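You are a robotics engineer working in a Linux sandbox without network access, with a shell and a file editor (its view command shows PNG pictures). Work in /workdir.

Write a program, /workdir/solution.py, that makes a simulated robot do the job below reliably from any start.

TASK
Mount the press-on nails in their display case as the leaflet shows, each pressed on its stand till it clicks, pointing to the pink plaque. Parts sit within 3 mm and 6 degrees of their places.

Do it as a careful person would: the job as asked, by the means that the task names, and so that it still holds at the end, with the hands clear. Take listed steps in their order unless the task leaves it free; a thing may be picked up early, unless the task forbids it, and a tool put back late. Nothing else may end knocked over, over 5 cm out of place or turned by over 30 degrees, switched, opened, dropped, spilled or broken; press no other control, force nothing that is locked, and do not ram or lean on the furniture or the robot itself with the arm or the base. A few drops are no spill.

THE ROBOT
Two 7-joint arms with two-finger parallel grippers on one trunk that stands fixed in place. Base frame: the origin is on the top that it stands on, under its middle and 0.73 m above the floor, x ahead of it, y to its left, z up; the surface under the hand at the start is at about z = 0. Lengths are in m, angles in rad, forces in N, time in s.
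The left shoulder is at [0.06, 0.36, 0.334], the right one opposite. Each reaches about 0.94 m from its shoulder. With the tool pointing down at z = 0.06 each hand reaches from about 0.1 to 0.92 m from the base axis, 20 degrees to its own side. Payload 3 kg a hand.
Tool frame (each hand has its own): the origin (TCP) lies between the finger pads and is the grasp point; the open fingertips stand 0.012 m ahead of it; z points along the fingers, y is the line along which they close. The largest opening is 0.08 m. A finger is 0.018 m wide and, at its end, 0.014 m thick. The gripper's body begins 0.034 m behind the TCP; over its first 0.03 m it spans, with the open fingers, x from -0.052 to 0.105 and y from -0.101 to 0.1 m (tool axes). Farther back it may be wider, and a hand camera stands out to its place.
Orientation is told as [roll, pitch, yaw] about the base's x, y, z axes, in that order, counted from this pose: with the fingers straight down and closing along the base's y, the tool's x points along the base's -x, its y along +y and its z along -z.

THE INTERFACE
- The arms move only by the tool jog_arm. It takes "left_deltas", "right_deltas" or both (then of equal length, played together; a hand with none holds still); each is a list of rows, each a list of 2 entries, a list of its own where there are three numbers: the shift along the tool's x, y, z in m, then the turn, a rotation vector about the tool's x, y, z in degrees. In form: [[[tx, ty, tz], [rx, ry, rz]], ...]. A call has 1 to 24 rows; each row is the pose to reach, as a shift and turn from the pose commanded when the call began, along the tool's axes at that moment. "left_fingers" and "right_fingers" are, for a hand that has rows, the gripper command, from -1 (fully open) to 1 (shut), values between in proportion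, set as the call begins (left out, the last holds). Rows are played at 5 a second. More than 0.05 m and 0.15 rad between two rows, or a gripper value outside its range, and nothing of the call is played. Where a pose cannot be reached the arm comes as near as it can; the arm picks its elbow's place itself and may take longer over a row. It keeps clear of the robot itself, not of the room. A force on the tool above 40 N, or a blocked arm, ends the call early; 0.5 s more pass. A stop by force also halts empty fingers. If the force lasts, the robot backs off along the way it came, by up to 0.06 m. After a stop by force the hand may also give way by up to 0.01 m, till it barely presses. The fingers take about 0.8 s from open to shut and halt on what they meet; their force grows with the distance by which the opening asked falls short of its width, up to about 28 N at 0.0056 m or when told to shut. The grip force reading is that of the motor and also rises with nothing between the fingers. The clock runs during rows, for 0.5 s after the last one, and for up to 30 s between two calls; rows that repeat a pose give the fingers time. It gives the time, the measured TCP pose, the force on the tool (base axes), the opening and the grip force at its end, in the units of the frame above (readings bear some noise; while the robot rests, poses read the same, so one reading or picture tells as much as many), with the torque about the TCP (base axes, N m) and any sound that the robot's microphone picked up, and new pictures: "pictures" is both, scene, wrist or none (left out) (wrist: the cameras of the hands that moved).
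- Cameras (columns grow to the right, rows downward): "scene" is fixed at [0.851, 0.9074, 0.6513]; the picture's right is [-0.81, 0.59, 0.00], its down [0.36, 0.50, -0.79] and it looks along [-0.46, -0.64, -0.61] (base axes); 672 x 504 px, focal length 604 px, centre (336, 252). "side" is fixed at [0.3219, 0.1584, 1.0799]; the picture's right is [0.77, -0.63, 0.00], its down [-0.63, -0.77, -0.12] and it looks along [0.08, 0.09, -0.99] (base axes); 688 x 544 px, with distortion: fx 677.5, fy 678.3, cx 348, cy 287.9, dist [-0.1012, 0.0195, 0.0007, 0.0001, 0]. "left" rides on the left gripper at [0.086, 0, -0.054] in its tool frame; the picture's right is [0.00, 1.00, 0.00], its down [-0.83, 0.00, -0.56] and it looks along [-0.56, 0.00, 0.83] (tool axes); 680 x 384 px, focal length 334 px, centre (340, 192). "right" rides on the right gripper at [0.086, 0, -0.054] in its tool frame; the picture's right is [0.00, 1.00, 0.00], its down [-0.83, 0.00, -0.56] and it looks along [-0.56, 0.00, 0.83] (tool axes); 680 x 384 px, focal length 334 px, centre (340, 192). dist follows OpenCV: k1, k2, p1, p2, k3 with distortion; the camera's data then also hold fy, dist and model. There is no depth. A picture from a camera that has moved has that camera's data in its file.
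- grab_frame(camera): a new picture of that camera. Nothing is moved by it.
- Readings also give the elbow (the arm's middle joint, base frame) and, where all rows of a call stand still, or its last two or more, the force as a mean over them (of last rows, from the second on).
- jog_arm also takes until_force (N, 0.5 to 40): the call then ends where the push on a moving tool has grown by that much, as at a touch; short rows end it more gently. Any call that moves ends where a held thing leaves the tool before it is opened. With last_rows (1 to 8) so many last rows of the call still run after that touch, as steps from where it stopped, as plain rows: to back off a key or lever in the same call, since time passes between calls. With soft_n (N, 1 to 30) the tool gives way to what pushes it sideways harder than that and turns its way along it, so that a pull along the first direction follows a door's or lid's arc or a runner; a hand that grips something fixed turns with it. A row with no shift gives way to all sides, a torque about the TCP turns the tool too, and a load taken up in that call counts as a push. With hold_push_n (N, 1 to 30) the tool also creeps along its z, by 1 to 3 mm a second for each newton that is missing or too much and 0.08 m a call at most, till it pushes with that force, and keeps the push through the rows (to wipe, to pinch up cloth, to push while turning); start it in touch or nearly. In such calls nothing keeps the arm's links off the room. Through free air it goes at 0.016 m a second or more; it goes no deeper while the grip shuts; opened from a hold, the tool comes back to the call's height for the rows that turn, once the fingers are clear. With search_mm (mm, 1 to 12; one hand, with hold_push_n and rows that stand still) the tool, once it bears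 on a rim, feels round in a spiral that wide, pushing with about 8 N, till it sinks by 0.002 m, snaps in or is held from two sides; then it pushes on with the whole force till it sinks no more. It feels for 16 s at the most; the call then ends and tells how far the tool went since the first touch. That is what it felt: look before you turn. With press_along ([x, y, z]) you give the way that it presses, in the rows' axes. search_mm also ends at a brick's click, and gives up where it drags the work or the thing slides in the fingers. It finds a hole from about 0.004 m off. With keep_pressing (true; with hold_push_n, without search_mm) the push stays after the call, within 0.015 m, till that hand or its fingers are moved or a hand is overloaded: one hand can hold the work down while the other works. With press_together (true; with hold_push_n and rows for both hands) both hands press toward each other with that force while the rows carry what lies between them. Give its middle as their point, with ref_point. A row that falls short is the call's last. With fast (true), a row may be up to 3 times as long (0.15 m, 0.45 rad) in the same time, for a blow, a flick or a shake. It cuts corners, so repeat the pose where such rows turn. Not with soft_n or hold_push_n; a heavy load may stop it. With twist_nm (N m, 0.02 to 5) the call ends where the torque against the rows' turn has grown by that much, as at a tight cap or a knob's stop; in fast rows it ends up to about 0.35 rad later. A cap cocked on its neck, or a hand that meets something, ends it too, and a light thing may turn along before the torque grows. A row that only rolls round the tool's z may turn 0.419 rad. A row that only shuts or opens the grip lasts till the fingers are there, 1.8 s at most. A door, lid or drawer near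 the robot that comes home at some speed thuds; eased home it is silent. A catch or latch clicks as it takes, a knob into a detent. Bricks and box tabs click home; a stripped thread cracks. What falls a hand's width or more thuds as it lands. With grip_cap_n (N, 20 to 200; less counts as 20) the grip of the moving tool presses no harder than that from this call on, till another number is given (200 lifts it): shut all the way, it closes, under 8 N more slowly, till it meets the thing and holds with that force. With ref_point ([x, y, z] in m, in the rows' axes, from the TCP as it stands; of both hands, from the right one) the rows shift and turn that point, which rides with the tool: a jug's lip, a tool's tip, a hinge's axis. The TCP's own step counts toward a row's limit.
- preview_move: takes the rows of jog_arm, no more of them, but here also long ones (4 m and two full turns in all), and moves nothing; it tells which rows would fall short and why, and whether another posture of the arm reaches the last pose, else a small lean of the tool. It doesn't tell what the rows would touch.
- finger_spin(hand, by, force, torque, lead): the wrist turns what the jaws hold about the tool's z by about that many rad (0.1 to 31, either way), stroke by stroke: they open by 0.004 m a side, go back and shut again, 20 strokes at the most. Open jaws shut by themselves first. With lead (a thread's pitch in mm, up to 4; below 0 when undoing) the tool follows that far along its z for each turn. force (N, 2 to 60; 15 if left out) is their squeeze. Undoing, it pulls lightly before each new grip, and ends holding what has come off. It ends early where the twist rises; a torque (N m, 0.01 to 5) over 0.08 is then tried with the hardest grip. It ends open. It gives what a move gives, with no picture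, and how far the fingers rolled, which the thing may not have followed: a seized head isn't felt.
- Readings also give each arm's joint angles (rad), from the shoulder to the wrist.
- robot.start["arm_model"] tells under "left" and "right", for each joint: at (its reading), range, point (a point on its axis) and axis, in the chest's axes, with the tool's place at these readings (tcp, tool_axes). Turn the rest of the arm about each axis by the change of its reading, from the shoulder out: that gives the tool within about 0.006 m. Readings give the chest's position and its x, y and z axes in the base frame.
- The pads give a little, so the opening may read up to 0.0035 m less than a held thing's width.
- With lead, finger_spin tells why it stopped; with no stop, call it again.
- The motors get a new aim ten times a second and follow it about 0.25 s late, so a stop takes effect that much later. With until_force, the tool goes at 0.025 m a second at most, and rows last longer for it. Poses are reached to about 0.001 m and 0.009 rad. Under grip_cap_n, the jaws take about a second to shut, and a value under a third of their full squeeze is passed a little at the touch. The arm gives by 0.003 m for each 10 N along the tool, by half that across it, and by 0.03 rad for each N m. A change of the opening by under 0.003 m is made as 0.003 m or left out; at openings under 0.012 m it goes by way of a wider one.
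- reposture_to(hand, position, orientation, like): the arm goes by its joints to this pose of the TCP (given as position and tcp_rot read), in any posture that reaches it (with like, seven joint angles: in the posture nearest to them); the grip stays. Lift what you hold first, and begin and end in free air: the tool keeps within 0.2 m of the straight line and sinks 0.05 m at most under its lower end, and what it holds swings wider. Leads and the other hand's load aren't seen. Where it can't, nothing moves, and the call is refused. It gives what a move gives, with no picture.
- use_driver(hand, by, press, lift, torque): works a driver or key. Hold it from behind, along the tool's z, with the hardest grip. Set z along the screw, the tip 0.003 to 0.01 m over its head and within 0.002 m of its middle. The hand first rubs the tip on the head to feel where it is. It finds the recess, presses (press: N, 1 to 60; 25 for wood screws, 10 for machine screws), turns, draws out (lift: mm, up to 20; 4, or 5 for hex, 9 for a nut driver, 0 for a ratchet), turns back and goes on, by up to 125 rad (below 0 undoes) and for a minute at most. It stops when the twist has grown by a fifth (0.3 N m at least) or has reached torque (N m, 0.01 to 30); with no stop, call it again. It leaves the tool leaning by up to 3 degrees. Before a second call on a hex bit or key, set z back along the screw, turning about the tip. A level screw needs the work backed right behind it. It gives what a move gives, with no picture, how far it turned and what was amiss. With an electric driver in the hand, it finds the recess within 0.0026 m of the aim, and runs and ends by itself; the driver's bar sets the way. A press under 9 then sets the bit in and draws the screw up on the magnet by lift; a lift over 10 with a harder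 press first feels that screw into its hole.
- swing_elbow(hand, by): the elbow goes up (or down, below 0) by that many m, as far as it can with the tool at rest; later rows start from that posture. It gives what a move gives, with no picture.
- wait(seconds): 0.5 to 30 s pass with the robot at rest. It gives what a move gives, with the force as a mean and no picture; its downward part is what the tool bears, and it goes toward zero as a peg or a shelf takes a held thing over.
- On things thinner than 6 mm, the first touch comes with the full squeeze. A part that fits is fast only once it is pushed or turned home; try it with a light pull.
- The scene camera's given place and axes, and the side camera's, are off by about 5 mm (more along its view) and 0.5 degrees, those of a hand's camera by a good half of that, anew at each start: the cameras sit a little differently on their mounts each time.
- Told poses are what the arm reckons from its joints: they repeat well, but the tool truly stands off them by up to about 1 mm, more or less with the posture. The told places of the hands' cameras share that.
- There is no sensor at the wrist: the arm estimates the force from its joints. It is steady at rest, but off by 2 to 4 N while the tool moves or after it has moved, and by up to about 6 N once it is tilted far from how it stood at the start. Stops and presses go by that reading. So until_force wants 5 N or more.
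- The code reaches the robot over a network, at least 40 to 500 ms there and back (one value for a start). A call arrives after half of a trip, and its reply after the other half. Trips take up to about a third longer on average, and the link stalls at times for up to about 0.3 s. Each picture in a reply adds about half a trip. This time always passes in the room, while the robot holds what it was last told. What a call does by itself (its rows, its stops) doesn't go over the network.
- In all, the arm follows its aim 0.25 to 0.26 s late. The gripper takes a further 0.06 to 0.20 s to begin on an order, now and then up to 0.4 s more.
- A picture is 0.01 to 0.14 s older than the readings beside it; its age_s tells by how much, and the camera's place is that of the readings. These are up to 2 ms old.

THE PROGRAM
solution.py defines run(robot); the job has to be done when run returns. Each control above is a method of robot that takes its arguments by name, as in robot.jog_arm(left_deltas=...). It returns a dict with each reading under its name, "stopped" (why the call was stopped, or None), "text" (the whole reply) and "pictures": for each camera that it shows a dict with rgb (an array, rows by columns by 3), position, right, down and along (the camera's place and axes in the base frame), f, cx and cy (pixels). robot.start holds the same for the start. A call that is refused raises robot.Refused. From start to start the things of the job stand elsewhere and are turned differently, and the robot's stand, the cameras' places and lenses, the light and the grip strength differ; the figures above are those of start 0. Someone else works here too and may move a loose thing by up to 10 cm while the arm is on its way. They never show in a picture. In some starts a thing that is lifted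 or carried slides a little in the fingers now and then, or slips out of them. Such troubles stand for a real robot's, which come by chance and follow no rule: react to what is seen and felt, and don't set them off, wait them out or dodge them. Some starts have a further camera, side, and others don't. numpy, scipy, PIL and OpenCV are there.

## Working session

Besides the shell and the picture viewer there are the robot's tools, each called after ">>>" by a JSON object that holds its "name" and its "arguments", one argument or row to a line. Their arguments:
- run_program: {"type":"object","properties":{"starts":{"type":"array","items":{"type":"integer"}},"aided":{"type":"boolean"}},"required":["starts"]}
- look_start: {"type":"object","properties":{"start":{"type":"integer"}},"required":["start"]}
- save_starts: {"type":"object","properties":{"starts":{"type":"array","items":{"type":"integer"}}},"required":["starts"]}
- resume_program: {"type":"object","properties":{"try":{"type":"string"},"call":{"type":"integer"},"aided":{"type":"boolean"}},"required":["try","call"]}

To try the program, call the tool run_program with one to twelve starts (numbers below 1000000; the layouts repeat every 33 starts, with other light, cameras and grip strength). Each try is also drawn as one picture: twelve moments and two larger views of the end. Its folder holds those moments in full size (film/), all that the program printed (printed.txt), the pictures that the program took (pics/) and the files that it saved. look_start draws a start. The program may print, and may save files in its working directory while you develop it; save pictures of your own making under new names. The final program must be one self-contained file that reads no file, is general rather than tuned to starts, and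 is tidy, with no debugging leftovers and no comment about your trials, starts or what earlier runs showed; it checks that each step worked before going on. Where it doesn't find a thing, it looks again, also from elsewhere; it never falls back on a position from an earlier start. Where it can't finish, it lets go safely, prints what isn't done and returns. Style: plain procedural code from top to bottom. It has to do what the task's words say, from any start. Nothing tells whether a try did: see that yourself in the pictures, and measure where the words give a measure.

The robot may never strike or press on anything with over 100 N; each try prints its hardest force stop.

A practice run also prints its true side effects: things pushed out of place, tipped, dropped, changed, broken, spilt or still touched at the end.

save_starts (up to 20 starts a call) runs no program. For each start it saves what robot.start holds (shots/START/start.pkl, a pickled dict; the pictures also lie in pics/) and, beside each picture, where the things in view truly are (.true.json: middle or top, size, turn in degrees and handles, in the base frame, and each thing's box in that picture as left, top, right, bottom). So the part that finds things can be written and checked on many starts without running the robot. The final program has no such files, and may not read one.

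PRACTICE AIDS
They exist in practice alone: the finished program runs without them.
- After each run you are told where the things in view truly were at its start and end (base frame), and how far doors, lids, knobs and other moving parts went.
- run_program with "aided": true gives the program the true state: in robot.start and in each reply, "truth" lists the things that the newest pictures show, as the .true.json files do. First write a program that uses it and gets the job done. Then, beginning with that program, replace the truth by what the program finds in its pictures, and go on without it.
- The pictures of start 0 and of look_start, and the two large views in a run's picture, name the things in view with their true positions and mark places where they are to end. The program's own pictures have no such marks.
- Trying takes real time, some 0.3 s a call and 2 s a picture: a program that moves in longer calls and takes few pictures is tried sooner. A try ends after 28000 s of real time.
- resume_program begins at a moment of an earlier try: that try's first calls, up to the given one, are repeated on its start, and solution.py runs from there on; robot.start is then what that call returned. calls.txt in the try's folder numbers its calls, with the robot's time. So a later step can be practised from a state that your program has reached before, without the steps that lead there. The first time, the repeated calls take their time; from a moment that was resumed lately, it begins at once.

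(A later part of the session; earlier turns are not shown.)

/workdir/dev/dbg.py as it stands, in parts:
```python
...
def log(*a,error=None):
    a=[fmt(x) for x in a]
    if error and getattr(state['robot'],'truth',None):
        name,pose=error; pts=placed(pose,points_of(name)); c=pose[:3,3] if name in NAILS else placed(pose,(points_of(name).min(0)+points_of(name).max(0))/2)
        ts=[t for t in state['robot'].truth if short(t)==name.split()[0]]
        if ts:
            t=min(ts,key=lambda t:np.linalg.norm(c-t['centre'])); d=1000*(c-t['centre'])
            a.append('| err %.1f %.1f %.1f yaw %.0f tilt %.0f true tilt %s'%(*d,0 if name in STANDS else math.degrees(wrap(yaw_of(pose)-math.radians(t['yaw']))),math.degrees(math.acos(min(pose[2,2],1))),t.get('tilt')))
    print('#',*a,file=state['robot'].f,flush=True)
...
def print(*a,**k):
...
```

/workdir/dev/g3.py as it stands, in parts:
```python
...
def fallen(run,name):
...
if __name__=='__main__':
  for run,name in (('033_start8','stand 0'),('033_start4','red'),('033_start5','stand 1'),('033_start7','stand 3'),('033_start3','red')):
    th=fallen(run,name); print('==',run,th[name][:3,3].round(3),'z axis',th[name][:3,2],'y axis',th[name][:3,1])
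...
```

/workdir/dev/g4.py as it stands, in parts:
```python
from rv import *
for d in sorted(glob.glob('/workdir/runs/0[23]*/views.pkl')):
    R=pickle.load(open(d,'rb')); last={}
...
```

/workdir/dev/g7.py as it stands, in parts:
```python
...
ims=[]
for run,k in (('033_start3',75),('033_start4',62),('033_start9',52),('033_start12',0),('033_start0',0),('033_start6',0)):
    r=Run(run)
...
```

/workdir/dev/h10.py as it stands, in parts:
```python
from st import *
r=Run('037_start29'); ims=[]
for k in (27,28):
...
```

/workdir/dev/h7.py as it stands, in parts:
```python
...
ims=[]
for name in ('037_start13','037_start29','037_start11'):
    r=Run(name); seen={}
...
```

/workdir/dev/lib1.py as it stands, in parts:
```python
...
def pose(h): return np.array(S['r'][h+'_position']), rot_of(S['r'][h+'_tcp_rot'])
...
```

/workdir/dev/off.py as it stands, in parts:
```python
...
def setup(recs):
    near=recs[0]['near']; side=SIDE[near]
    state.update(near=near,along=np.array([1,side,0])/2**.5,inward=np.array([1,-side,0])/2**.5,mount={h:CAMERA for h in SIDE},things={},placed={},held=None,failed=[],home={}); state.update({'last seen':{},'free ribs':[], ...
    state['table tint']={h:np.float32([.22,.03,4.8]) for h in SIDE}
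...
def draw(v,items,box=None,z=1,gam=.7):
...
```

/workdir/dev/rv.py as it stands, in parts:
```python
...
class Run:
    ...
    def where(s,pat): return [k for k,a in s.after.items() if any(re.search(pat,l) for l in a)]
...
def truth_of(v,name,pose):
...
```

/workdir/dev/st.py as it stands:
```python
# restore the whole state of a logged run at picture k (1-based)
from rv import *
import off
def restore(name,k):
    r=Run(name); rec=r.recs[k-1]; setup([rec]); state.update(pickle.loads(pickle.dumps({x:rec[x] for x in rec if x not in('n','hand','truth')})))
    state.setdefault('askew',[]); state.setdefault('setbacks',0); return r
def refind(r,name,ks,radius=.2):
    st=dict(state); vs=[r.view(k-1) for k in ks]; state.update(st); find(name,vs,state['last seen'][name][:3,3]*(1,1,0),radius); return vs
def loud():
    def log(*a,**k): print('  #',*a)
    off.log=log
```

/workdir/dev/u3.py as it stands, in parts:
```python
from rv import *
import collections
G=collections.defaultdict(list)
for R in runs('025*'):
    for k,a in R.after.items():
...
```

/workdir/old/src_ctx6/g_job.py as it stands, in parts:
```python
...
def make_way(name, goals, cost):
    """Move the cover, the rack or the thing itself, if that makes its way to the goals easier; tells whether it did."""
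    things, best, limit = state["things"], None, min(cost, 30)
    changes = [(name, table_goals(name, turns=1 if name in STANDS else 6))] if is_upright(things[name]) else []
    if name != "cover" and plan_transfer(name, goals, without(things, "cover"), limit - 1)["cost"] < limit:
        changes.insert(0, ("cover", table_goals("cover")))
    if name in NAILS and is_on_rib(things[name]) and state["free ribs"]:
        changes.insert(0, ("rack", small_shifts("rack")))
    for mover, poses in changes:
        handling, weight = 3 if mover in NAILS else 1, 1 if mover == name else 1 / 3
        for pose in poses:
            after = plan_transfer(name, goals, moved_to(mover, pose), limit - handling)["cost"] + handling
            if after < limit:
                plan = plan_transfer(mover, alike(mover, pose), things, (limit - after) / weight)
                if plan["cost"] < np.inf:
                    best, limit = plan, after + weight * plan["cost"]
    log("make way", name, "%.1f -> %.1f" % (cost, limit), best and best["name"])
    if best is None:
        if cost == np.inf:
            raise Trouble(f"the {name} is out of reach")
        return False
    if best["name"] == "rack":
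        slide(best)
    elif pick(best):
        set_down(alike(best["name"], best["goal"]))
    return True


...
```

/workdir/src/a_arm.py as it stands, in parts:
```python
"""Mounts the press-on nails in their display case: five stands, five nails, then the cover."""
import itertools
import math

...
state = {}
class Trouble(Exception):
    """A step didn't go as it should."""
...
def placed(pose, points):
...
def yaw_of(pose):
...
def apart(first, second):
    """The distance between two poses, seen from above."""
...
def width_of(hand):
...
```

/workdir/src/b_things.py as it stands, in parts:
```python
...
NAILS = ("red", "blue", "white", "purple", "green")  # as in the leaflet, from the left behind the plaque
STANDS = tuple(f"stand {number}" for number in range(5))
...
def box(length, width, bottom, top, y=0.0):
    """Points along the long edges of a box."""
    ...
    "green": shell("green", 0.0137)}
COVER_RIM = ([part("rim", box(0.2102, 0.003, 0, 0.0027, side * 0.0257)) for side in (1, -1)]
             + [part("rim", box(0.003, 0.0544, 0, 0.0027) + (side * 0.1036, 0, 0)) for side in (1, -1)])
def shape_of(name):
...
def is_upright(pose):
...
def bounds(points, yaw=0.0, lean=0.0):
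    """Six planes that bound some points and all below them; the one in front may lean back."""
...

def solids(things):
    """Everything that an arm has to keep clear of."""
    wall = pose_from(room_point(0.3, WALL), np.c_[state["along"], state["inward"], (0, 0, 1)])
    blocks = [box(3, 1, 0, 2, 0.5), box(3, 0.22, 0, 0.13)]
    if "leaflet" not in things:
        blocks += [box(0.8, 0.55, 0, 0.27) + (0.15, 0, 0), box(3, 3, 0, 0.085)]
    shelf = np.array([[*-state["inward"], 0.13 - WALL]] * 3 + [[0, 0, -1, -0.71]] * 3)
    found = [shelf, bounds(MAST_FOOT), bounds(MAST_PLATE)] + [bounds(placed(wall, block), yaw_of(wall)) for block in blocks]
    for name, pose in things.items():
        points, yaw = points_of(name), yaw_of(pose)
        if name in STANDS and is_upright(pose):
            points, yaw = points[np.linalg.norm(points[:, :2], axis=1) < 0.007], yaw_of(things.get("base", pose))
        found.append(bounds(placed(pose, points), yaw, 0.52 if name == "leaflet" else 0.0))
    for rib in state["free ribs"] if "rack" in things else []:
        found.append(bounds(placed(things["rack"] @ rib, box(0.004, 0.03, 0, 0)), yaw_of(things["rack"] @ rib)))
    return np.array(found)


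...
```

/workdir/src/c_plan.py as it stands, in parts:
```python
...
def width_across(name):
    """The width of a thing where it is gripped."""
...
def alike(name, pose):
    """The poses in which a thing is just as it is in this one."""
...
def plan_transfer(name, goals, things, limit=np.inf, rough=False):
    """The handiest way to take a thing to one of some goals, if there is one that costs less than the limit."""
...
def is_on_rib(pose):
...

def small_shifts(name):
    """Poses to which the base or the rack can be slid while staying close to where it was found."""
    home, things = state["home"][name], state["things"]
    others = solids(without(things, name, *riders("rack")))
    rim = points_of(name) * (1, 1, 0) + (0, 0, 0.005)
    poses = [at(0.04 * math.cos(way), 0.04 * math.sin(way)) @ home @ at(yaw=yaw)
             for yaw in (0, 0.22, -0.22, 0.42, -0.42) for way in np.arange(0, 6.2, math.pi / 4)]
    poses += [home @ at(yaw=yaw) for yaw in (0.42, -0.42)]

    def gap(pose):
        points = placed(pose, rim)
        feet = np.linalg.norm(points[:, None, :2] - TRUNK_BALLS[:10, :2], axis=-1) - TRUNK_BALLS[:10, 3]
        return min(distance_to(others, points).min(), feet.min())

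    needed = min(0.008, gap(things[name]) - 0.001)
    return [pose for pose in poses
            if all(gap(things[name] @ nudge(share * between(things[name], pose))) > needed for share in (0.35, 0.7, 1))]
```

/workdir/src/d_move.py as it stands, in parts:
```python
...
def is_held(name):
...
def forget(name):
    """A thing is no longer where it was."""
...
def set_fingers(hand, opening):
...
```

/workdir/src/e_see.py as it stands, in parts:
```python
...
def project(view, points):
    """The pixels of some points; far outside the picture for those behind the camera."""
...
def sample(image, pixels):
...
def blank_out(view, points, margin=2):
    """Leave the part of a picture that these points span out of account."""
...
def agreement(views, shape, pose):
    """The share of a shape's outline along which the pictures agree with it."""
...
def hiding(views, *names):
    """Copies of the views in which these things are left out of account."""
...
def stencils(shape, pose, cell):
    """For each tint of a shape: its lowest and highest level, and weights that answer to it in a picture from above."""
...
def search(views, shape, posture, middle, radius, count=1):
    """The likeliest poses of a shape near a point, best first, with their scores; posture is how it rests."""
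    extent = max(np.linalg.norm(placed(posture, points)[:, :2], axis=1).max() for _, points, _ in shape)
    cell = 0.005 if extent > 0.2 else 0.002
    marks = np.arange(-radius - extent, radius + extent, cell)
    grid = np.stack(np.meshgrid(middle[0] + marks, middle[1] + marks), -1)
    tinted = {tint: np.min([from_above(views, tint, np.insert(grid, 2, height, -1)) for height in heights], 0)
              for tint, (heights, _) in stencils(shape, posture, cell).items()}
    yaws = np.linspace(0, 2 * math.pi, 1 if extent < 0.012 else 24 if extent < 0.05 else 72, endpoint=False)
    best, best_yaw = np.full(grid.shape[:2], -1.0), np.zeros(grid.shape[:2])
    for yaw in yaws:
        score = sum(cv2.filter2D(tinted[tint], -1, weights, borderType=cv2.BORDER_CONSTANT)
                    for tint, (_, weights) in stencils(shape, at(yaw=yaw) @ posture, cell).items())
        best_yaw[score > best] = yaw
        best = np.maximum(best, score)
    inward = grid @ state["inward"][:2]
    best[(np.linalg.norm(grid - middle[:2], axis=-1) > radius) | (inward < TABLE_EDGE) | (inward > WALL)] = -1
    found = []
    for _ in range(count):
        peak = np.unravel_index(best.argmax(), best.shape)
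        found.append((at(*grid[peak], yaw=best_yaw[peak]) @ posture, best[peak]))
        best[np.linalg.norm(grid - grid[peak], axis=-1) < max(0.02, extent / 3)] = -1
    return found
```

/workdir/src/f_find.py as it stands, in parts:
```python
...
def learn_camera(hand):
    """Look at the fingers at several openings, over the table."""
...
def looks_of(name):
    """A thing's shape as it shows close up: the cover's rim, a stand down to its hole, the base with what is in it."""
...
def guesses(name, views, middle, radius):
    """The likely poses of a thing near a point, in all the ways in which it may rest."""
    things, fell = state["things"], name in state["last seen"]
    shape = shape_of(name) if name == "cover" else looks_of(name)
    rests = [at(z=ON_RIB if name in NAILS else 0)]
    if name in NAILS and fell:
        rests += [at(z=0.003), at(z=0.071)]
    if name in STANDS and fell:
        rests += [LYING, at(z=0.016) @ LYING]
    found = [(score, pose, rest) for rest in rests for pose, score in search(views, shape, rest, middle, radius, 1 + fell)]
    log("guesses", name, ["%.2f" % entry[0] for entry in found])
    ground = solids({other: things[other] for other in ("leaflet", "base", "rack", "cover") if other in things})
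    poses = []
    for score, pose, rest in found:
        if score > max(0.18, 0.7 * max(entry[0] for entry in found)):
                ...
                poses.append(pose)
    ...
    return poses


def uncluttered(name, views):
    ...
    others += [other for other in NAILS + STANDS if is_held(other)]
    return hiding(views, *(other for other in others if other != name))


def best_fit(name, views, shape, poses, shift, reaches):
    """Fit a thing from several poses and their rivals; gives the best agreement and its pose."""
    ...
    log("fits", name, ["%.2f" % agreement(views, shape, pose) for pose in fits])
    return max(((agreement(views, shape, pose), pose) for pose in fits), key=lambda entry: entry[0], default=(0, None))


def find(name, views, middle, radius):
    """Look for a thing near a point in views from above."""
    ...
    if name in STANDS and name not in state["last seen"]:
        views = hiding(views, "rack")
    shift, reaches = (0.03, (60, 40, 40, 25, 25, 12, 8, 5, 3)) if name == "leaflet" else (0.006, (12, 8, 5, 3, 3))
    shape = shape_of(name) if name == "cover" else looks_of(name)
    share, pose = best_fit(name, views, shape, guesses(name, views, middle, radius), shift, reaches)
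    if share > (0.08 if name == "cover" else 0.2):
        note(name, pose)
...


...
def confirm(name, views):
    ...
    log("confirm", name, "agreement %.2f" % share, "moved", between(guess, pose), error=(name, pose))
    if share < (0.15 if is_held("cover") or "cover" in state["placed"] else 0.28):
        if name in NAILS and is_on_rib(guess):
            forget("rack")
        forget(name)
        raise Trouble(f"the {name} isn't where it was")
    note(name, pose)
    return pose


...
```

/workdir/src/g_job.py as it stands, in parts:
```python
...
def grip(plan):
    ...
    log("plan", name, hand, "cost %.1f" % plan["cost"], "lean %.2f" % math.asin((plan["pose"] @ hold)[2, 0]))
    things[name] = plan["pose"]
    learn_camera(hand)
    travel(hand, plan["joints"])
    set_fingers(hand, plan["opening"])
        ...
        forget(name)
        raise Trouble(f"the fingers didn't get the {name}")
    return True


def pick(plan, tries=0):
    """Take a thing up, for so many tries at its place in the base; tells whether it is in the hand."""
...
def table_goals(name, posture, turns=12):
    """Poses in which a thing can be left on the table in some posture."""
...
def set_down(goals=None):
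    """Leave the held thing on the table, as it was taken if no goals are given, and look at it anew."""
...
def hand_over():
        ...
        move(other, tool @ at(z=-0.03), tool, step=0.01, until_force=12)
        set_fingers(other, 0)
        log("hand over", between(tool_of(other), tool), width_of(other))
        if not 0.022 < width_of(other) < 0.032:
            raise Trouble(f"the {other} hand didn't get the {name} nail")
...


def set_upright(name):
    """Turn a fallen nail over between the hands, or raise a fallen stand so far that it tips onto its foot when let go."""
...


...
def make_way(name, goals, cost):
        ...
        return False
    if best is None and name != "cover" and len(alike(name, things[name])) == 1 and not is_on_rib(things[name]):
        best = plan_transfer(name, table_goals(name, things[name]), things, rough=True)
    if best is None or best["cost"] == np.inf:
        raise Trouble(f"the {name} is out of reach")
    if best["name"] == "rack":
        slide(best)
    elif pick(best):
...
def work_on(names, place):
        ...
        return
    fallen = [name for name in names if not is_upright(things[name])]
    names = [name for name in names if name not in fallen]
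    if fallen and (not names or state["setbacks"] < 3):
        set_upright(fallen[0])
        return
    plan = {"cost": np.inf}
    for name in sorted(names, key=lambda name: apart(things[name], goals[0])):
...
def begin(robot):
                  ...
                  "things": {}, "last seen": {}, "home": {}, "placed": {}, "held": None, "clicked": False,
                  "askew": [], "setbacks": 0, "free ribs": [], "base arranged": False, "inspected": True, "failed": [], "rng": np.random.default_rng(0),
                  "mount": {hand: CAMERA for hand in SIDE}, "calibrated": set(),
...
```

View /tmp/v.png

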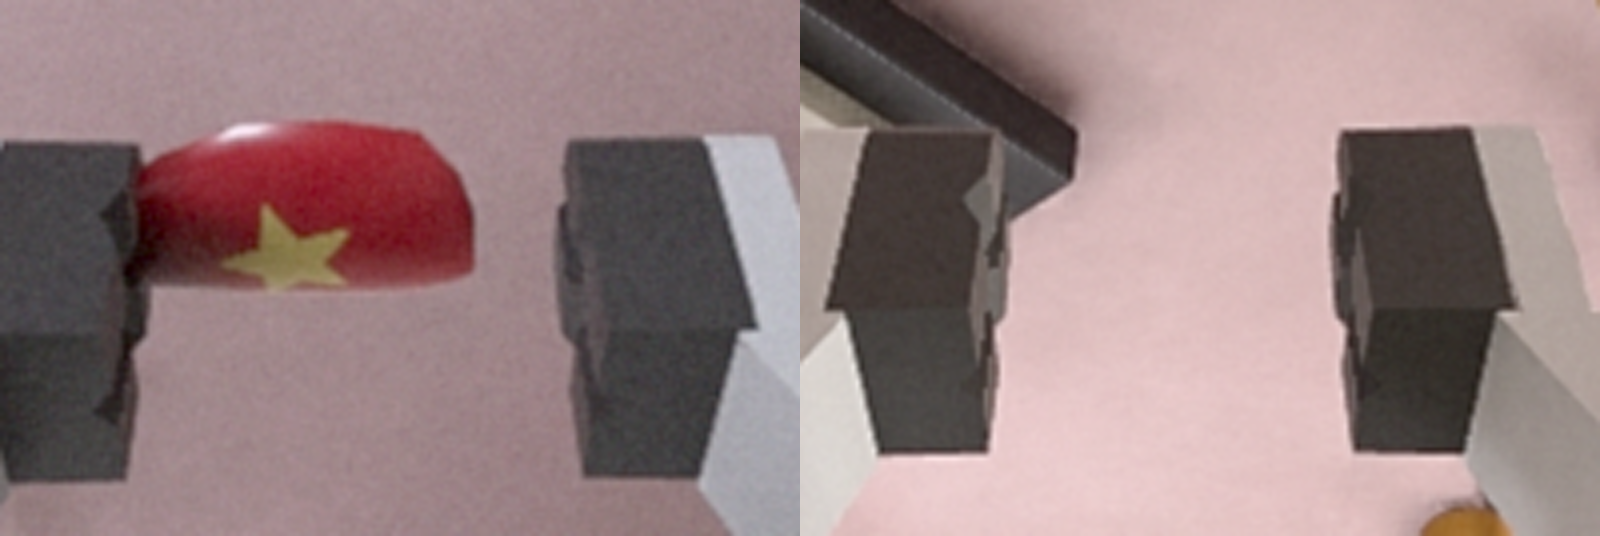

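```bash
cd /workdir
python3 - <<'E'
def sub(f,a,b,n=1):
    s=open(f).read(); assert s.count(a)>=1,(f,a); open(f,'w').write(s.replace(a,b,n))
f='src/g_job.py'
sub(f,'''        set_fingers(other, 0)
''','''        set_fingers(other, 0.0256)
''')
sub(f,'if not 0.022 < width_of(other) < 0.032:','if not 0.0263 < width_of(other) < 0.03:')
sub(f,'''    if best is None and name != "cover" and len(alike(name, things[name])) == 1 and not is_on_rib(things[name]):
        best = plan_transfer(name, table_goals(name, things[name]), things, rough=True)
    if best is None or best["cost"] == np.inf:
        raise Trouble(f"the {name} is out of reach")
    if best["name"] == "rack":
''','''    if best is None:
        fetch(name)
    elif best["name"] == "rack":
''')
sub(f,'''def set_upright(name):''','''def fetch(name):
    """Get a fallen thing out of a tight spot by any grip, and leave it in the open."""
    things, state["fumbles"][name] = state["things"], 0
    plan = plan_transfer(name, table_goals(name, things[name]), things, rough=True) if has_fallen(name) else {"cost": np.inf}
    if plan["cost"] == np.inf:
        raise Trouble(f"the {name} is out of reach")
    if pick(plan):
        set_down()


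def set_upright(name):''')
sub(f,'''    things[name] = plan["pose"]
    learn_camera(hand)''','''    things[name] = plan["pose"]
    state["fumbles"][name] += 1
    learn_camera(hand)''')
sub(f,'''        raise Trouble(f"the fingers didn't get the {name}")
''','''        raise Trouble(f"the fingers didn't get the {name}")
    state["fumbles"][name] = 0
''')
sub(f,'''    fallen = [name for name in names if not is_upright(things[name])]
    names = [name for name in names if name not in fallen]
    if fallen and (not names or state["setbacks"] < 3):
        set_upright(fallen[0])
        return
''','''    fallen = [name for name in names if not is_upright(things[name]) or has_fallen(name) and state["fumbles"][name] > 2]
    names = [name for name in names if name not in fallen]
    if fallen and (not names or state["setbacks"] < 5):
        (fetch if state["fumbles"][fallen[0]] > 2 else set_upright)(fallen[0])
        return
''')
sub(f,'''"askew": [], ''','''"askew": [], "fumbles": collections.Counter(), "mistaken": [], ''')
sub('src/a_arm.py','import itertools\n','import collections\nimport itertools\n')
sub('src/c_plan.py','''def small_shifts(name):''','''def has_fallen(name):
    """Whether a stand or a nail has left its first place and lies about."""
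    return name in NAILS + STANDS and name in state["last seen"] and not is_on_rib(state["things"][name])


def small_shifts(name):''')
sub('src/b_things.py','''    for rib in state["free ribs"] if "rack" in things else []:
        found.append(bounds(placed(things["rack"] @ rib, box(0.004, 0.03, 0, 0)), yaw_of(things["rack"] @ rib)))
''','''    found += [bounds(placed(rib, RIB), yaw_of(rib)) for rib in free_ribs(things)]
''')
sub('src/b_things.py','''def solids(things):''','''def free_ribs(things):
    """The rack's ribs from which the nails have been taken."""
    return [things["rack"] @ rib for rib in state["free ribs"] if "rack" in things]


def solids(things):''')
sub('src/b_things.py','''COVER_RIM = ''','''RIB = box(0.004, 0.03, -0.02, 0)
COVER_RIM = ''')
f='src/f_find.py'
sub(f,'''    return hiding(views, *(other for other in others if other != name))
''','''    views = hiding(views, *(other for other in others if other != name))
    for view, rib in itertools.product(views, free_ribs(state["things"]) if name == "white" else ()):
        blank_out(view, placed(rib, RIB))
    return views


def is_face_up(name, views, pose):
    """Only a nail's top side has a pattern on it."""
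    middle = [[x * width_across(name) * np.interp(y, (-0.012, -0.004), (0.05, 0.25)), y, 0.002]
              for y in np.linspace(-0.012, 0.01, 23) for x in np.linspace(-1, 1, 7)]
    tint = shape_of(name)[0][0]
    return all(np.percentile(sample(view["tints"][tint], project(view, placed(pose, middle))[None]), 8) < 0.25 for view in views)
''')
sub(f,'''    return max(((agreement(views, shape, pose), pose) for pose in fits), key=lambda entry: entry[0], default=(0, None))
''','''    fits = sorted(((agreement(views, shape, pose) - 0.1 * mistakes(name, pose), pose) for pose in fits), key=lambda entry: -entry[0])
    if not fits:
        return 0, None
    share, best = fits[0]
    if name in NAILS and not is_on_rib(best):
        face_up = is_face_up(name, views, best)
        best = next((pose for _, pose in fits if (pose[2, 2] > 0) == face_up and apart(pose, best) < 0.01), best)
    return share, best
''')
sub(f,'''def best_fit(''','''def mistakes(name, pose):
    """How often a thing was thought to be at this place and wasn't."""
    return min(2, sum(other == name and apart(pose, place) < 0.012 for other, place in state["mistaken"]))


def best_fit(''')
sub(f,'''        views = hiding(views, "rack")
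''','''        views = hiding(views, "rack")
    least = 0.08 if name == "cover" else 0.2
    if name == "white" and name in state["last seen"]:
        views, least = hiding(views, "base"), 0.35
''')
sub(f,'if share > (0.08 if name == "cover" else 0.2):','if share > least:')
sub(f,'radius, 1 + fell)]','radius, 1 + 2 * fell)]')
sub(f,'''            forget("rack")
        forget(name)
''','''            forget("rack")
        if has_fallen(name):
            state["mistaken"].append((name, guess))
        forget(name)
''')
sub(f,'''    if share < (0.15 if is_held("cover") or "cover" in state["placed"] else 0.28):''','''    if share < (0.15 if is_held("cover") or "cover" in state["placed"] or has_fallen(name) else 0.28):''')
sub('src/e_see.py','''              for tint, (heights, _) in stencils(shape, posture, cell).items()}
''','''              for tint, (heights, _) in stencils(shape, posture, cell).items()}
    tinted = {tint: cv2.morphologyEx(shares, cv2.MORPH_CLOSE, np.ones((3, 3))) for tint, shares in tinted.items()}
''')
sub('dev/st.py',"state.setdefault('setbacks',0)","state.setdefault('setbacks',0); state.setdefault('mistaken',[]); state.setdefault('fumbles',collections.Counter())")
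sub('dev/off.py',"state.update({'last seen':{},","state.update({'last seen':{},'askew':[],'setbacks':0,'mistaken':[],'fumbles':collections.Counter(),")
E
cd dev; cat > h11.py <<'E'
from st import *
for name in ('037_start13','037_start29','035_start4','035_start12','033_start3','033_start4','033_start5','033_start8','033_start7','033_start10'):
    if not os.path.exists('/workdir/runs/'+name): continue
    r=Run(name)
    for k in r.where('found (red|blue|white|purple|green|stand)'):
        if k<11: continue
        m=[l for l in r.after[k] if l.startswith('found')][0]; n=m[6:m.index(' |')] if ' |' in m else m[6:]
        rec=r.recs[k]
        if 'last seen' not in rec: r.recs[k]['last seen']={n:[x['things'][n] for x in r.recs[:k] if n in x['things']][-1]}
        setup([rec]); vs=[r.view(j) for j in (k-1,k)]; state.update(pickle.loads(pickle.dumps({x:rec[x] for x in rec if x not in('n','hand','truth')})))
        if n not in state['last seen']: continue
        t0=time.time(); find(n,vs,state['last seen'][n][:3,3]*(1,1,0),.2)
        if n in state['things']:
            p=state['things'][n]; t,e=truth_of(vs[1],n,p); print(name,k+1,n,e,'tilt %.0f'%math.degrees(math.acos(min(1,p[2,2]))),t and t.get('tilt'),'%.0fs'%(time.time()-t0))
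        else: print(name,k+1,n,'not found')
E
python3 h11.py 2>&1 | head -60
```

```text
037_start13 18 blue [-0.61 -1.65  0.04] tilt 180 180 0s
037_start13 23 blue [-1.59 -0.28  0.05] tilt 0 1 0s
037_start13 28 white [-0.64 -1.54  0.05] tilt 180 180 0s
037_start13 33 white [-0.96 -1.56  0.08] tilt 0 1 0s
037_start13 38 purple [-1.82 -1.73  0.01] tilt 180 180 0s
037_start13 46 purple [-1.67 -0.78  0.07] tilt 0 1 0s
037_start29 19 white [ 0.97  1.19 -0.14] tilt 180 180 0s
037_start29 28 white [0.15 1.02 0.  ] tilt 0 1 0s
037_start29 31 white [ 0.06  0.14 -0.03] tilt 0 1 0s
037_start29 36 purple [ 4.9   7.75 -4.97] tilt 0 156 0s
037_start29 42 green [ 1.46  0.4  -0.15] tilt 180 180 0s
035_start12 14 red [ 0.82  0.22 -0.05] tilt 180 180 0s
033_start3 20 stand 1 [-1.86  0.63  1.06] tilt 0 0 0s
033_start3 31 stand 4 [ 2.01  1.44 -2.87] tilt 103 103 0s
033_start3 37 stand 4 [-0.73 -0.65  1.01] tilt 0 0 0s
033_start3 53 stand 0 [-1.92  0.46 -0.8 ] tilt 101 103 0s
033_start3 59 stand 0 not found
033_start3 77 red [-0.02 -0.43  0.06] tilt 0 1 0s
033_start3 83 stand 2 [-0.08 -0.36  0.07] tilt 0 0 0s
033_start3 95 red [ 0.01 -0.64  0.04] tilt 180 180 0s
033_start4 29 stand 3 not found
033_start4 40 stand 2 not found
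033_start4 51 stand 0 not found
033_start4 64 red not found
033_start4 70 stand 4 [-0.05 -0.36  0.6 ] tilt 0 0 0s
033_start4 82 red [ 0.53 -1.76 -0.12] tilt 180 180 0s
033_start5 19 stand 1 [-6.88 11.14 17.05] tilt 0 103 0s
033_start5 23 stand 1 [ 0.23 -1.53 -1.73] tilt 102 103 0s
033_start8 47 stand 0 [-0.31  0.6  -0.95] tilt 102 103 0s
033_start7 35 stand 3 [ 1.59 -0.16 -0.93] tilt 101 103 0s
033_start10 27 stand 3 [ 1.47  1.78 -1.25] tilt 103 103 0s
033_start10 33 stand 3 [-0.75  1.4   1.09] tilt 0 0 0s
033_start10 81 white not found
```

```bash
cd /workdir/dev; cat > h12.py <<'E'
from st import *
loud(); ims=[]
for name,k,n in (('033_start3',58,'stand 0'),('033_start4',28,'stand 3'),('033_start4',63,'red'),('033_start5',18,'stand 1')):
    r=Run(name); rec=r.recs[k]
    r.recs[k]['last seen']={n:[x['things'][n] for x in r.recs[:k] if n in x['things']][-1]}
    setup([rec]); vs=[r.view(j) for j in (k-1,k)]; state.update(pickle.loads(pickle.dumps({x:rec[x] for x in rec if x not in('n','hand','truth')})))
    print(name,state['last seen'][n][:3,3],[l[:110] for l in r.after[k] if l.startswith('found')])
    find(n,vs,state['last seen'][n][:3,3]*(1,1,0),.2)
    if name.endswith('5'): ims+=[draw(v,[(looks_of(n),state['things'][n])]) for v in vs]
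cv2.imwrite('/tmp/v.png',np.hstack(ims))
E
python3 h12.py 2>&1 | cut -c1-250 | head -60
```

```text
033_start3 [0.49 0.15 0.01] ['found stand 0 | err -1.2 -0.8 1.0 yaw 0 tilt 0 true tilt 0']
  # guesses stand 0 ['0.04', '0.03', '0.02', '0.04', '0.04', '0.03', '0.03', '0.03', '0.03']
  # fits stand 0 []
033_start4 [0.45 0.46 0.  ] ['found stand 3 | err -1.7 -0.6 1.0 yaw 0 tilt 0 true tilt 0']
  # guesses stand 3 ['0.00', '0.00', '0.00', '0.10', '0.10', '0.10', '0.10', '0.09', '0.02']
  # fits stand 3 []
033_start4 [0.34 0.39 0.08] ['found red | err 0.1 -0.2 -0.0 yaw -0 tilt 0 true tilt 1']
  # guesses red ['0.00', '0.00', '0.00', '0.00', '0.00', '0.00', '0.00', '0.00', '0.00']
  # fits red []
033_start5 [0.48 0.4  0.  ] ['found stand 1 | err -6.8 11.2 17.0 yaw 0 tilt 0 true tilt 103']
  # guesses stand 1 ['0.22', '0.07', '0.06', '0.09', '0.09', '0.08', '0.10', '0.10', '0.10']
  # fits stand 1 ['0.65']
  # found stand 1
```

View /tmp/v.png

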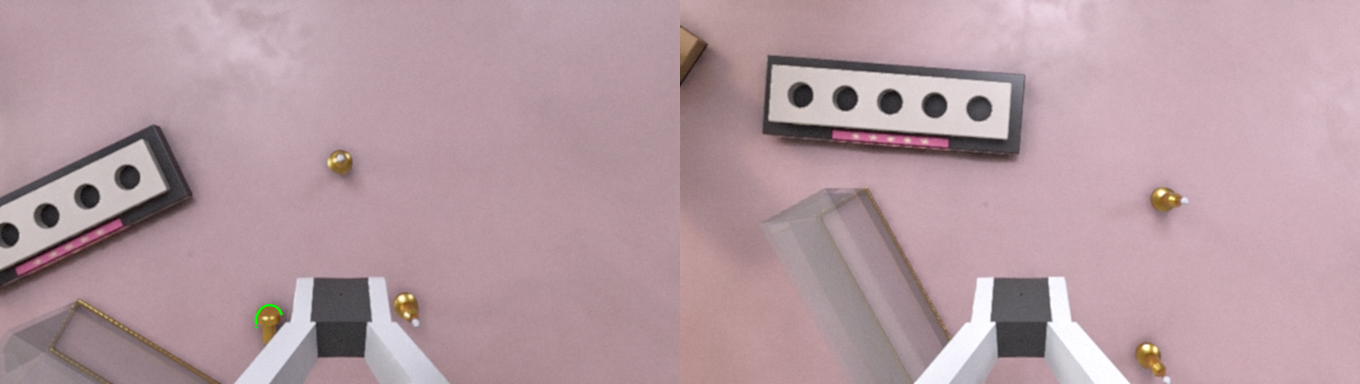

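```bash
cd /workdir; ls; wc -l src/*.py
```

```text
dev
old
pics
runs
shots
solution.py
src
start0
  204 src/a_arm.py
  149 src/b_things.py
  236 src/c_plan.py
  184 src/d_move.py
  234 src/e_see.py
  300 src/f_find.py
  387 src/g_job.py
 1694 total
```

```bash
cd /workdir; cat src/g_job.py
```

```text
# ---------------------------------------------------------------- handling things

def grip(plan):
    """Close the fingers on a thing as planned; tells whether it lay where the plan has it."""
    name, hand, hold, things = plan["name"], plan["hand"], plan["hold"], state["things"]
    log("plan", name, hand, "cost %.1f" % plan["cost"], "lean %.2f" % math.asin((plan["pose"] @ hold)[2, 0]))
    things[name] = plan["pose"]
    state["fumbles"][name] += 1
    learn_camera(hand)
    travel(hand, plan["joints"])
    set_fingers(hand, plan["opening"])
    views = [look(hand)]
    tool = confirm(name, views) @ hold
    if difference(tool, plan["pose"] @ hold) > 0.015:
        return False
    move(hand, at(z=0.06) @ tool, at(z=0.035 if name in (*STANDS, "cover") else 0.02) @ tool, until_force=12)
    pose = confirm(name, views + [look(hand)])
    if difference(pose @ hold, tool) > 0.008:
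        return False
    tool = pose @ hold
    if plan["rough"] or name in NAILS and not is_on_rib(pose):
        move(hand, at(z=0.008) @ tool, step=0.005, until_force=12)
        if not touch_down(hand, 0.013):
            raise Trouble(f"there is nothing under the {name}")
    else:
        move(hand, at(z=0.015) @ tool, tool, step=0.005, until_force=12)
        if name in NAILS:
            home_in(hand, tool, 0.0008, 0.00025)
    log("before grip", between(tool_of(hand), tool))
    set_fingers(hand, 0)
    log("after grip", between(tool_of(hand), tool), width_of(hand))
    if width_of(hand) < 0.003 if plan["rough"] else not -0.0045 < width_of(hand) - width_across(name) < 0.002:
        set_fingers(hand, plan["opening"])
        forget(name)
        raise Trouble(f"the fingers didn't get the {name}")
    state["fumbles"][name] = 0
    return True


def pick(plan, tries=0):
    """Take a thing up, for so many tries at its place in the base; tells whether it is in the hand."""
    name, hand, things = plan["name"], plan["hand"], state["things"]
    if not grip(plan):
        return False
    if name in NAILS and is_on_rib(things[name]):
        rib = inverse(things["rack"]) @ things[name]
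        state["free ribs"].append(rib)
        state["rib way"] = rib[:3, 1]
    hold = inverse(things[name]) @ tool_of(hand)
    hold = hold @ at(y=inverse(hold)[1, 3])
    state["held"] = {"hand": hand, "name": name, "opening": plan["opening"], "hold": hold, "as taken": hold,
                     "rest": things[name], "tries": tries}
    aim = state["aim"][hand]
    move(hand, at(z=0.012) @ aim, step=0.004)
    jog(hand, HOVER @ aim)
    return True


def carry(goals):
    """Bring the held thing above the handiest of some goals, and give that goal."""
    held = state["held"]
    planes = obstacles(held["name"], goals[0], state["things"])
    cost, joints, goal = cheapest(held["hand"], goals, held["hold"], planes, held["opening"] - 0.002)
    log("carry cost %.1f" % cost)
    if joints is None:
        held["tries"] = 0
        raise Trouble(f"the place for the {held['name']} is out of reach")
    travel(held["hand"], joints)
    return goal


def let_go(hand):
    state["held"] = None
    set_fingers(hand, min(width_of(hand) + 0.008, 0.08))
    move(hand, at(z=0.02) @ state["aim"][hand], step=0.005)
    jog(hand, at(z=0.07) @ state["aim"][hand])


def table_goals(name, posture, turns=12):
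    """Poses in which a thing can be left on the table in some posture."""
    return [goal for spot in free_spots(name, 0.14 if name == "cover" else 0.07)
            for goal in turned(spot @ grounded(name, posture), turns)]


def set_down(goals=None):
    """Leave the held thing on the table, as it was taken if no goals are given, and look at it anew."""
    held = state["held"]
    hand, name = held["hand"], held["name"]
    goal = carry(goals or table_goals(name, held["rest"]))
    move(hand, at(z=0.025) @ goal @ held["hold"], until_force=12)
    touch_down(hand, 0.032)
    state["things"][name] = goal
    state["held"] = None
    forget(name)
    let_go(hand)


def hand_over():
    """Pass the held nail to the other hand, which takes it from its top side."""
    held = state["held"]
    hand, other, name = held["hand"], OTHER[held["hand"]], held["name"]
    giving, waiting, ends = plan_meeting(hand, name, held["hold"])
    set_fingers(other, 0.042)
    travel(hand, giving)
    follow_route(other, waiting)
    check_hold(look(hand))
    tool = state["things"][name] @ ends
    try:
        move(other, tool @ at(z=-0.03), tool, step=0.01, until_force=12)
        set_fingers(other, 0.0256)
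        log("hand over", between(tool_of(other), tool), width_of(other))
        if not 0.0263 < width_of(other) < 0.03:
            raise Trouble(f"the {other} hand didn't get the {name} nail")
        state["held"] = dict(held, hand=other, hold=ends, opening=0.042, rest=np.eye(4))
    finally:
        empty = OTHER[state["held"]["hand"]] if state["held"] else other
        set_fingers(empty, width_of(empty) + 0.012)
        jog(empty, state["aim"][empty] @ at(z=-0.09))


def fetch(name):
    """Get a fallen thing out of a tight spot by any grip, and leave it in the open."""
    things, state["fumbles"][name] = state["things"], 0
    plan = plan_transfer(name, table_goals(name, things[name]), things, rough=True) if has_fallen(name) else {"cost": np.inf}
    if plan["cost"] == np.inf:
        raise Trouble(f"the {name} is out of reach")
    if pick(plan):
        set_down()


def set_upright(name):
    """Turn a fallen nail over between the hands, or raise a fallen stand so far that it tips onto its foot when let go."""
    goals = table_goals(name, at(pitch=0.42) if name in STANDS else state["things"][name])
    plan = plan_transfer(name, goals, state["things"])
    if (plan["cost"] > 9 and make_way(name, goals, plan["cost"])) or not pick(plan):
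        return
    if name in NAILS:
        hand_over()
    set_down(goals if name in STANDS else None)


def slide(plan):
    """Slide the base or the rack over the table."""
    name, hand = plan["name"], plan["hand"]
    if grip(plan):
        change = plan["goal"] @ inverse(state["things"][name])
        before = tool_of(hand)
        aim = change @ state["aim"][hand]
        aim = pose_from((*aim[:2, 3], before[2, 3]), turn(2, yaw_of(change)) @ state["aim"][hand][:3, :3])
        jog(hand, aim, step=0.006, until_force=15)
        state["things"].update(moved_to(name, tool_of(hand) @ inverse(before) @ state["things"][name]))
        let_go(hand)


def make_way(name, goals, cost):
    """Move the cover, the rack or the thing itself, if that makes its way to the goals easier; tells whether it did."""
    things, best, limit = state["things"], None, min(cost, 30)
    changes = [(name, table_goals(name, things[name], 1 if len(alike(name, things[name])) > 2 else 6))]
    if name != "cover" and plan_transfer(name, goals, without(things, "cover"), limit - 1)["cost"] < limit:
        changes.insert(0, ("cover", table_goals("cover", things["cover"])))
    if name in NAILS and is_on_rib(things[name]) and state["free ribs"]:
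        changes.insert(0, ("rack", small_shifts("rack")))
    for mover, poses in changes:
        handling, weight = 3 if mover in NAILS else 1, 1 if mover == name else 1 / 3
        for pose in poses:
            after = plan_transfer(name, goals, moved_to(mover, pose), limit - handling)["cost"] + handling
            if after < limit:
                plan = plan_transfer(mover, alike(mover, pose), things, (limit - after) / weight)
                if plan["cost"] < np.inf:
                    best, limit = plan, after + weight * plan["cost"]
    log("make way", name, "%.1f -> %.1f" % (cost, limit), best and best["name"])
    if best is None and cost < np.inf:
        return False
    if best is None:
        fetch(name)
    elif best["name"] == "rack":
        slide(best)
    elif pick(best):
        set_down(alike(best["name"], best["goal"]))
    return True


def arrange_base():
    """Slide the empty base a little if that makes its holes much easier to reach."""
    def toil(base, limit):
        things = {**without(state["things"], "cover", *STANDS), "base": base}
        things.update({name: base @ seat(index) for index, name in enumerate(STANDS)})
        total = 0
        for name in ("red", "green", "blue", "purple", "white"):
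            goal = base @ place_of(name)
            planes = obstacles(name, goal, things)
            place_only = min(extra + reach(hand, goal @ hold, planes, opening - 0.002)[0]
                             for extra, hold, opening in holds(name, goal, planes) for hand in SIDE)
            total += min(plan_transfer(name, [goal], things, 7)["cost"], 7 + min(place_only, 20))
            if total > limit:
                break
        return total

    things = state["things"]
    best, limit = None, toil(things["base"], np.inf) - 5
    log("base awkwardness %.1f" % (limit + 5))
    for pose in small_shifts("base") if limit > 12 else []:
        after = toil(pose, limit)
        if after < limit:
            plan = plan_transfer("base", [pose], things, 3 * (limit - after))
            if plan["cost"] < np.inf:
                best, limit = plan, after + plan["cost"] / 3
    log("base then %.1f" % limit, best is not None)
    if best:
        slide(best)
    state["base arranged"] = not best or difference(things["base"], best["goal"]) < 0.01


# ---------------------------------------------------------------- the job

def line_up(name, place):
    """Bring the held part just above its place; gives the place and the tool's pose for it."""
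    held, things = state["held"], state["things"]
    hand = held["hand"]
    goal = carry(alike(name, things["base"] @ place))
    place, planned = inverse(things["base"]) @ goal, goal @ held["hold"]
    views = [look(hand)]
    check_hold(views[0])
    tool = confirm("base", views) @ place @ held["hold"]
    if difference(tool, planned) > 0.02:
        raise Trouble("the base or the hold isn't as planned")
    move(hand, at(z=0.07) @ tool, at(z=0.058 if name == "cover" else 0.025) @ tool, until_force=12)
    views.append(look(hand))
    check_hold(views[1])
    tool = confirm("base", views) @ place @ held["hold"]
    if name == "cover":
        move(hand, at(z=0.055) @ tool, at(z=0.016) @ tool, step=0.005, until_force=8)
    move(hand, at(z=0.017) @ tool, at(z=0.0105) @ tool, step=0.004, until_force=8)
    home_in(hand, at(z=0.0105) @ tool, 0.0004, 0.0004)
    return place, tool


def sink_in(hand, tool):
    """Lower a stand into its hole or the cover over the insert; where it lands on the edge, try a little aside."""
    above = state["aim"][hand]
    for way in (None, 0, 3, 1.5, 4.5, 0.75, 3.75, 2.25, 5.25):
        if way is not None:
            aside = at(0.0011 * math.cos(way * math.pi / 3), 0.0011 * math.sin(way * math.pi / 3)) @ above
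            move(hand, above, at(z=0.003) @ aside, aside, step=0.003)
        touch_down(hand, 0.0145, 5)
        log("lowered", way, between(tool_of(hand), tool))
        if tool_of(hand)[2, 3] < tool[2, 3] + 0.0032:
            return
    state["held"]["tries"] -= 1
    raise Trouble(f"the {state['held']['name']} doesn't go in")


def press_on(hand, tool):
    """Press the held nail onto its stand, harder and harder, till it clicks; the arm's sideways give is made up for."""
    touch_down(hand, 0.016, 5)
    touching = aim = state["aim"][hand]
    width = width_of(hand)
    while not state["clicked"] and state["reading"][hand + "_wrist_force"][2] < 31 and aim[2, 3] > touching[2, 3] - 0.025:
        aim = at(*0.5 * (tool - tool_of(hand))[:2, 3], -0.0022) @ aim
        stopped = jog(hand, aim)["stopped"]
        log("press", between(tool_of(hand), tool), state["reading"][hand + "_wrist_force"], state["clicked"])
        if stopped or abs(width_of(hand) - width) > 0.001:
            break
    jog(hand, pose_from(tool_of(hand)[:3, 3], touching[:3, :3]))
    if not state["clicked"]:
        state["held"]["tries"] = 0
        raise Trouble(f"the {state['held']['name']} nail didn't click")


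def install(name, place):
    """Put the held part in its place."""
    hand = state["held"]["hand"]
    place, tool = line_up(name, place)
    state["clicked"] = False
    if name in NAILS:
        press_on(hand, tool)
    else:
        sink_in(hand, tool)
    state["placed"][name] = place
    let_go(hand)
    note("base", state["things"]["base"])
    views = [look(hand)]
    confirm("base", views)
    check_placed(name, views)
    state["inspected"] &= name != NAILS[-1]


def steps_left():
    """The leaflet's steps that aren't done: what each is called, the parts that would do, and their place."""
    loose = [name for name in STANDS if name not in state["placed"]]
    return ([(f"stand in hole {index + 1}", loose, seat(index)) for index in range(5) if stand_in(index) is None]
            + [(name + " nail" * (name in NAILS), [name], place_of(name))
               for name in (*NAILS, "cover") if name not in state["placed"]])


def work_on(names, place):
    """Do the next thing that brings one of these parts to a place in the base."""
    things, held = state["things"], state["held"]
    goals = alike(names[0], things["base"] @ place)
    if held:
        if held["name"] in names and held["tries"] > 0:
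            install(held["name"], place)
        else:
            set_down()
        return
    fallen = [name for name in names if not is_upright(things[name]) or has_fallen(name) and state["fumbles"][name] > 2]
    names = [name for name in names if name not in fallen]
    if fallen and (not names or state["setbacks"] < 5):
        (fetch if state["fumbles"][fallen[0]] > 2 else set_upright)(fallen[0])
        return
    plan = {"cost": np.inf}
    for name in sorted(names, key=lambda name: apart(things[name], goals[0])):
        plan = min(plan, plan_transfer(name, goals, things, plan["cost"] - 0.5), key=lambda option: option["cost"])
    if plan["cost"] > 5 and make_way(plan.get("name", names[0]), goals, plan["cost"]):
        return
    pick(plan, 3)


def back_off():
    """Bring the hands up into free air."""
    for hand in SIDE:
        rise(hand, 0.16 if is_held("cover") else 0.12)


def begin(robot):
    """The hands start over the work, so the wall is on the side away from them."""
    side = 1 if robot.start["left_position"][1] + robot.start["right_position"][1] > 0 else -1
    state.update({"robot": robot, "reading": dict(robot.start), "near": "left" if side > 0 else "right",
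                  "along": np.array([1, side, 0]) / math.sqrt(2), "inward": np.array([1, -side, 0]) / math.sqrt(2),
                  "things": {}, "last seen": {}, "home": {}, "placed": {}, "held": None, "clicked": False,
                  "askew": [], "fumbles": collections.Counter(), "mistaken": [], "setbacks": 0, "free ribs": [], "base arranged": False, "inspected": True, "failed": [], "rng": np.random.default_rng(0),
                  "mount": {hand: CAMERA for hand in SIDE}, "calibrated": set(),
                  "table tint": {hand: np.float32([0.22, 0.03, 4.8]) for hand in SIDE}})
    state["aim"] = {hand: tool_of(hand) for hand in SIDE}


def finish():
    """Leave the hands empty and clear of everything."""
    try:
        back_off()
        if state["held"]:
            set_down()
    except Trouble as trouble:
        print(trouble)
    if state["held"]:
        hand = state["held"]["hand"]
        state["held"] = None
        while tool_of(hand)[2, 3] > 0.02 and not jog(hand, at(z=-0.03) @ state["aim"][hand], step=0.002, until_force=6)["stopped"]:
            pass
        set_fingers(hand, min(width_of(hand) + 0.008, 0.08))
    for hand in SIDE:
        rise(hand, 0.2)


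def run(robot):
    begin(robot)
    for hand in SIDE:
        rise(hand, 0.34)
    effort = {}
    while steps_left():
        step, names, place = steps_left()[0]
        if step not in effort:
            state["setbacks"] = 0
        effort[step] = effort.get(step, 0) + 1
        if effort[step] > 40:
            break
        try:
            back_off()
            find_missing()
            if not state["base arranged"]:
                arrange_base()
            elif state["placed"] and not state["inspected"] and not state["held"]:
                inspect_base()
            else:
                work_on(names, place)
        except Trouble as trouble:
            print(f"{step}: {trouble}")
            log("TROUBLE", step, trouble)
            state["setbacks"] += 1
            if state["held"]:
                state["held"]["tries"] -= 1
            effort[step] += 9 if str(trouble).startswith("can't find") else 1
    finish()
    if steps_left():
        print("Not done: " + ", ".join(step for step, _, _ in steps_left()))
```

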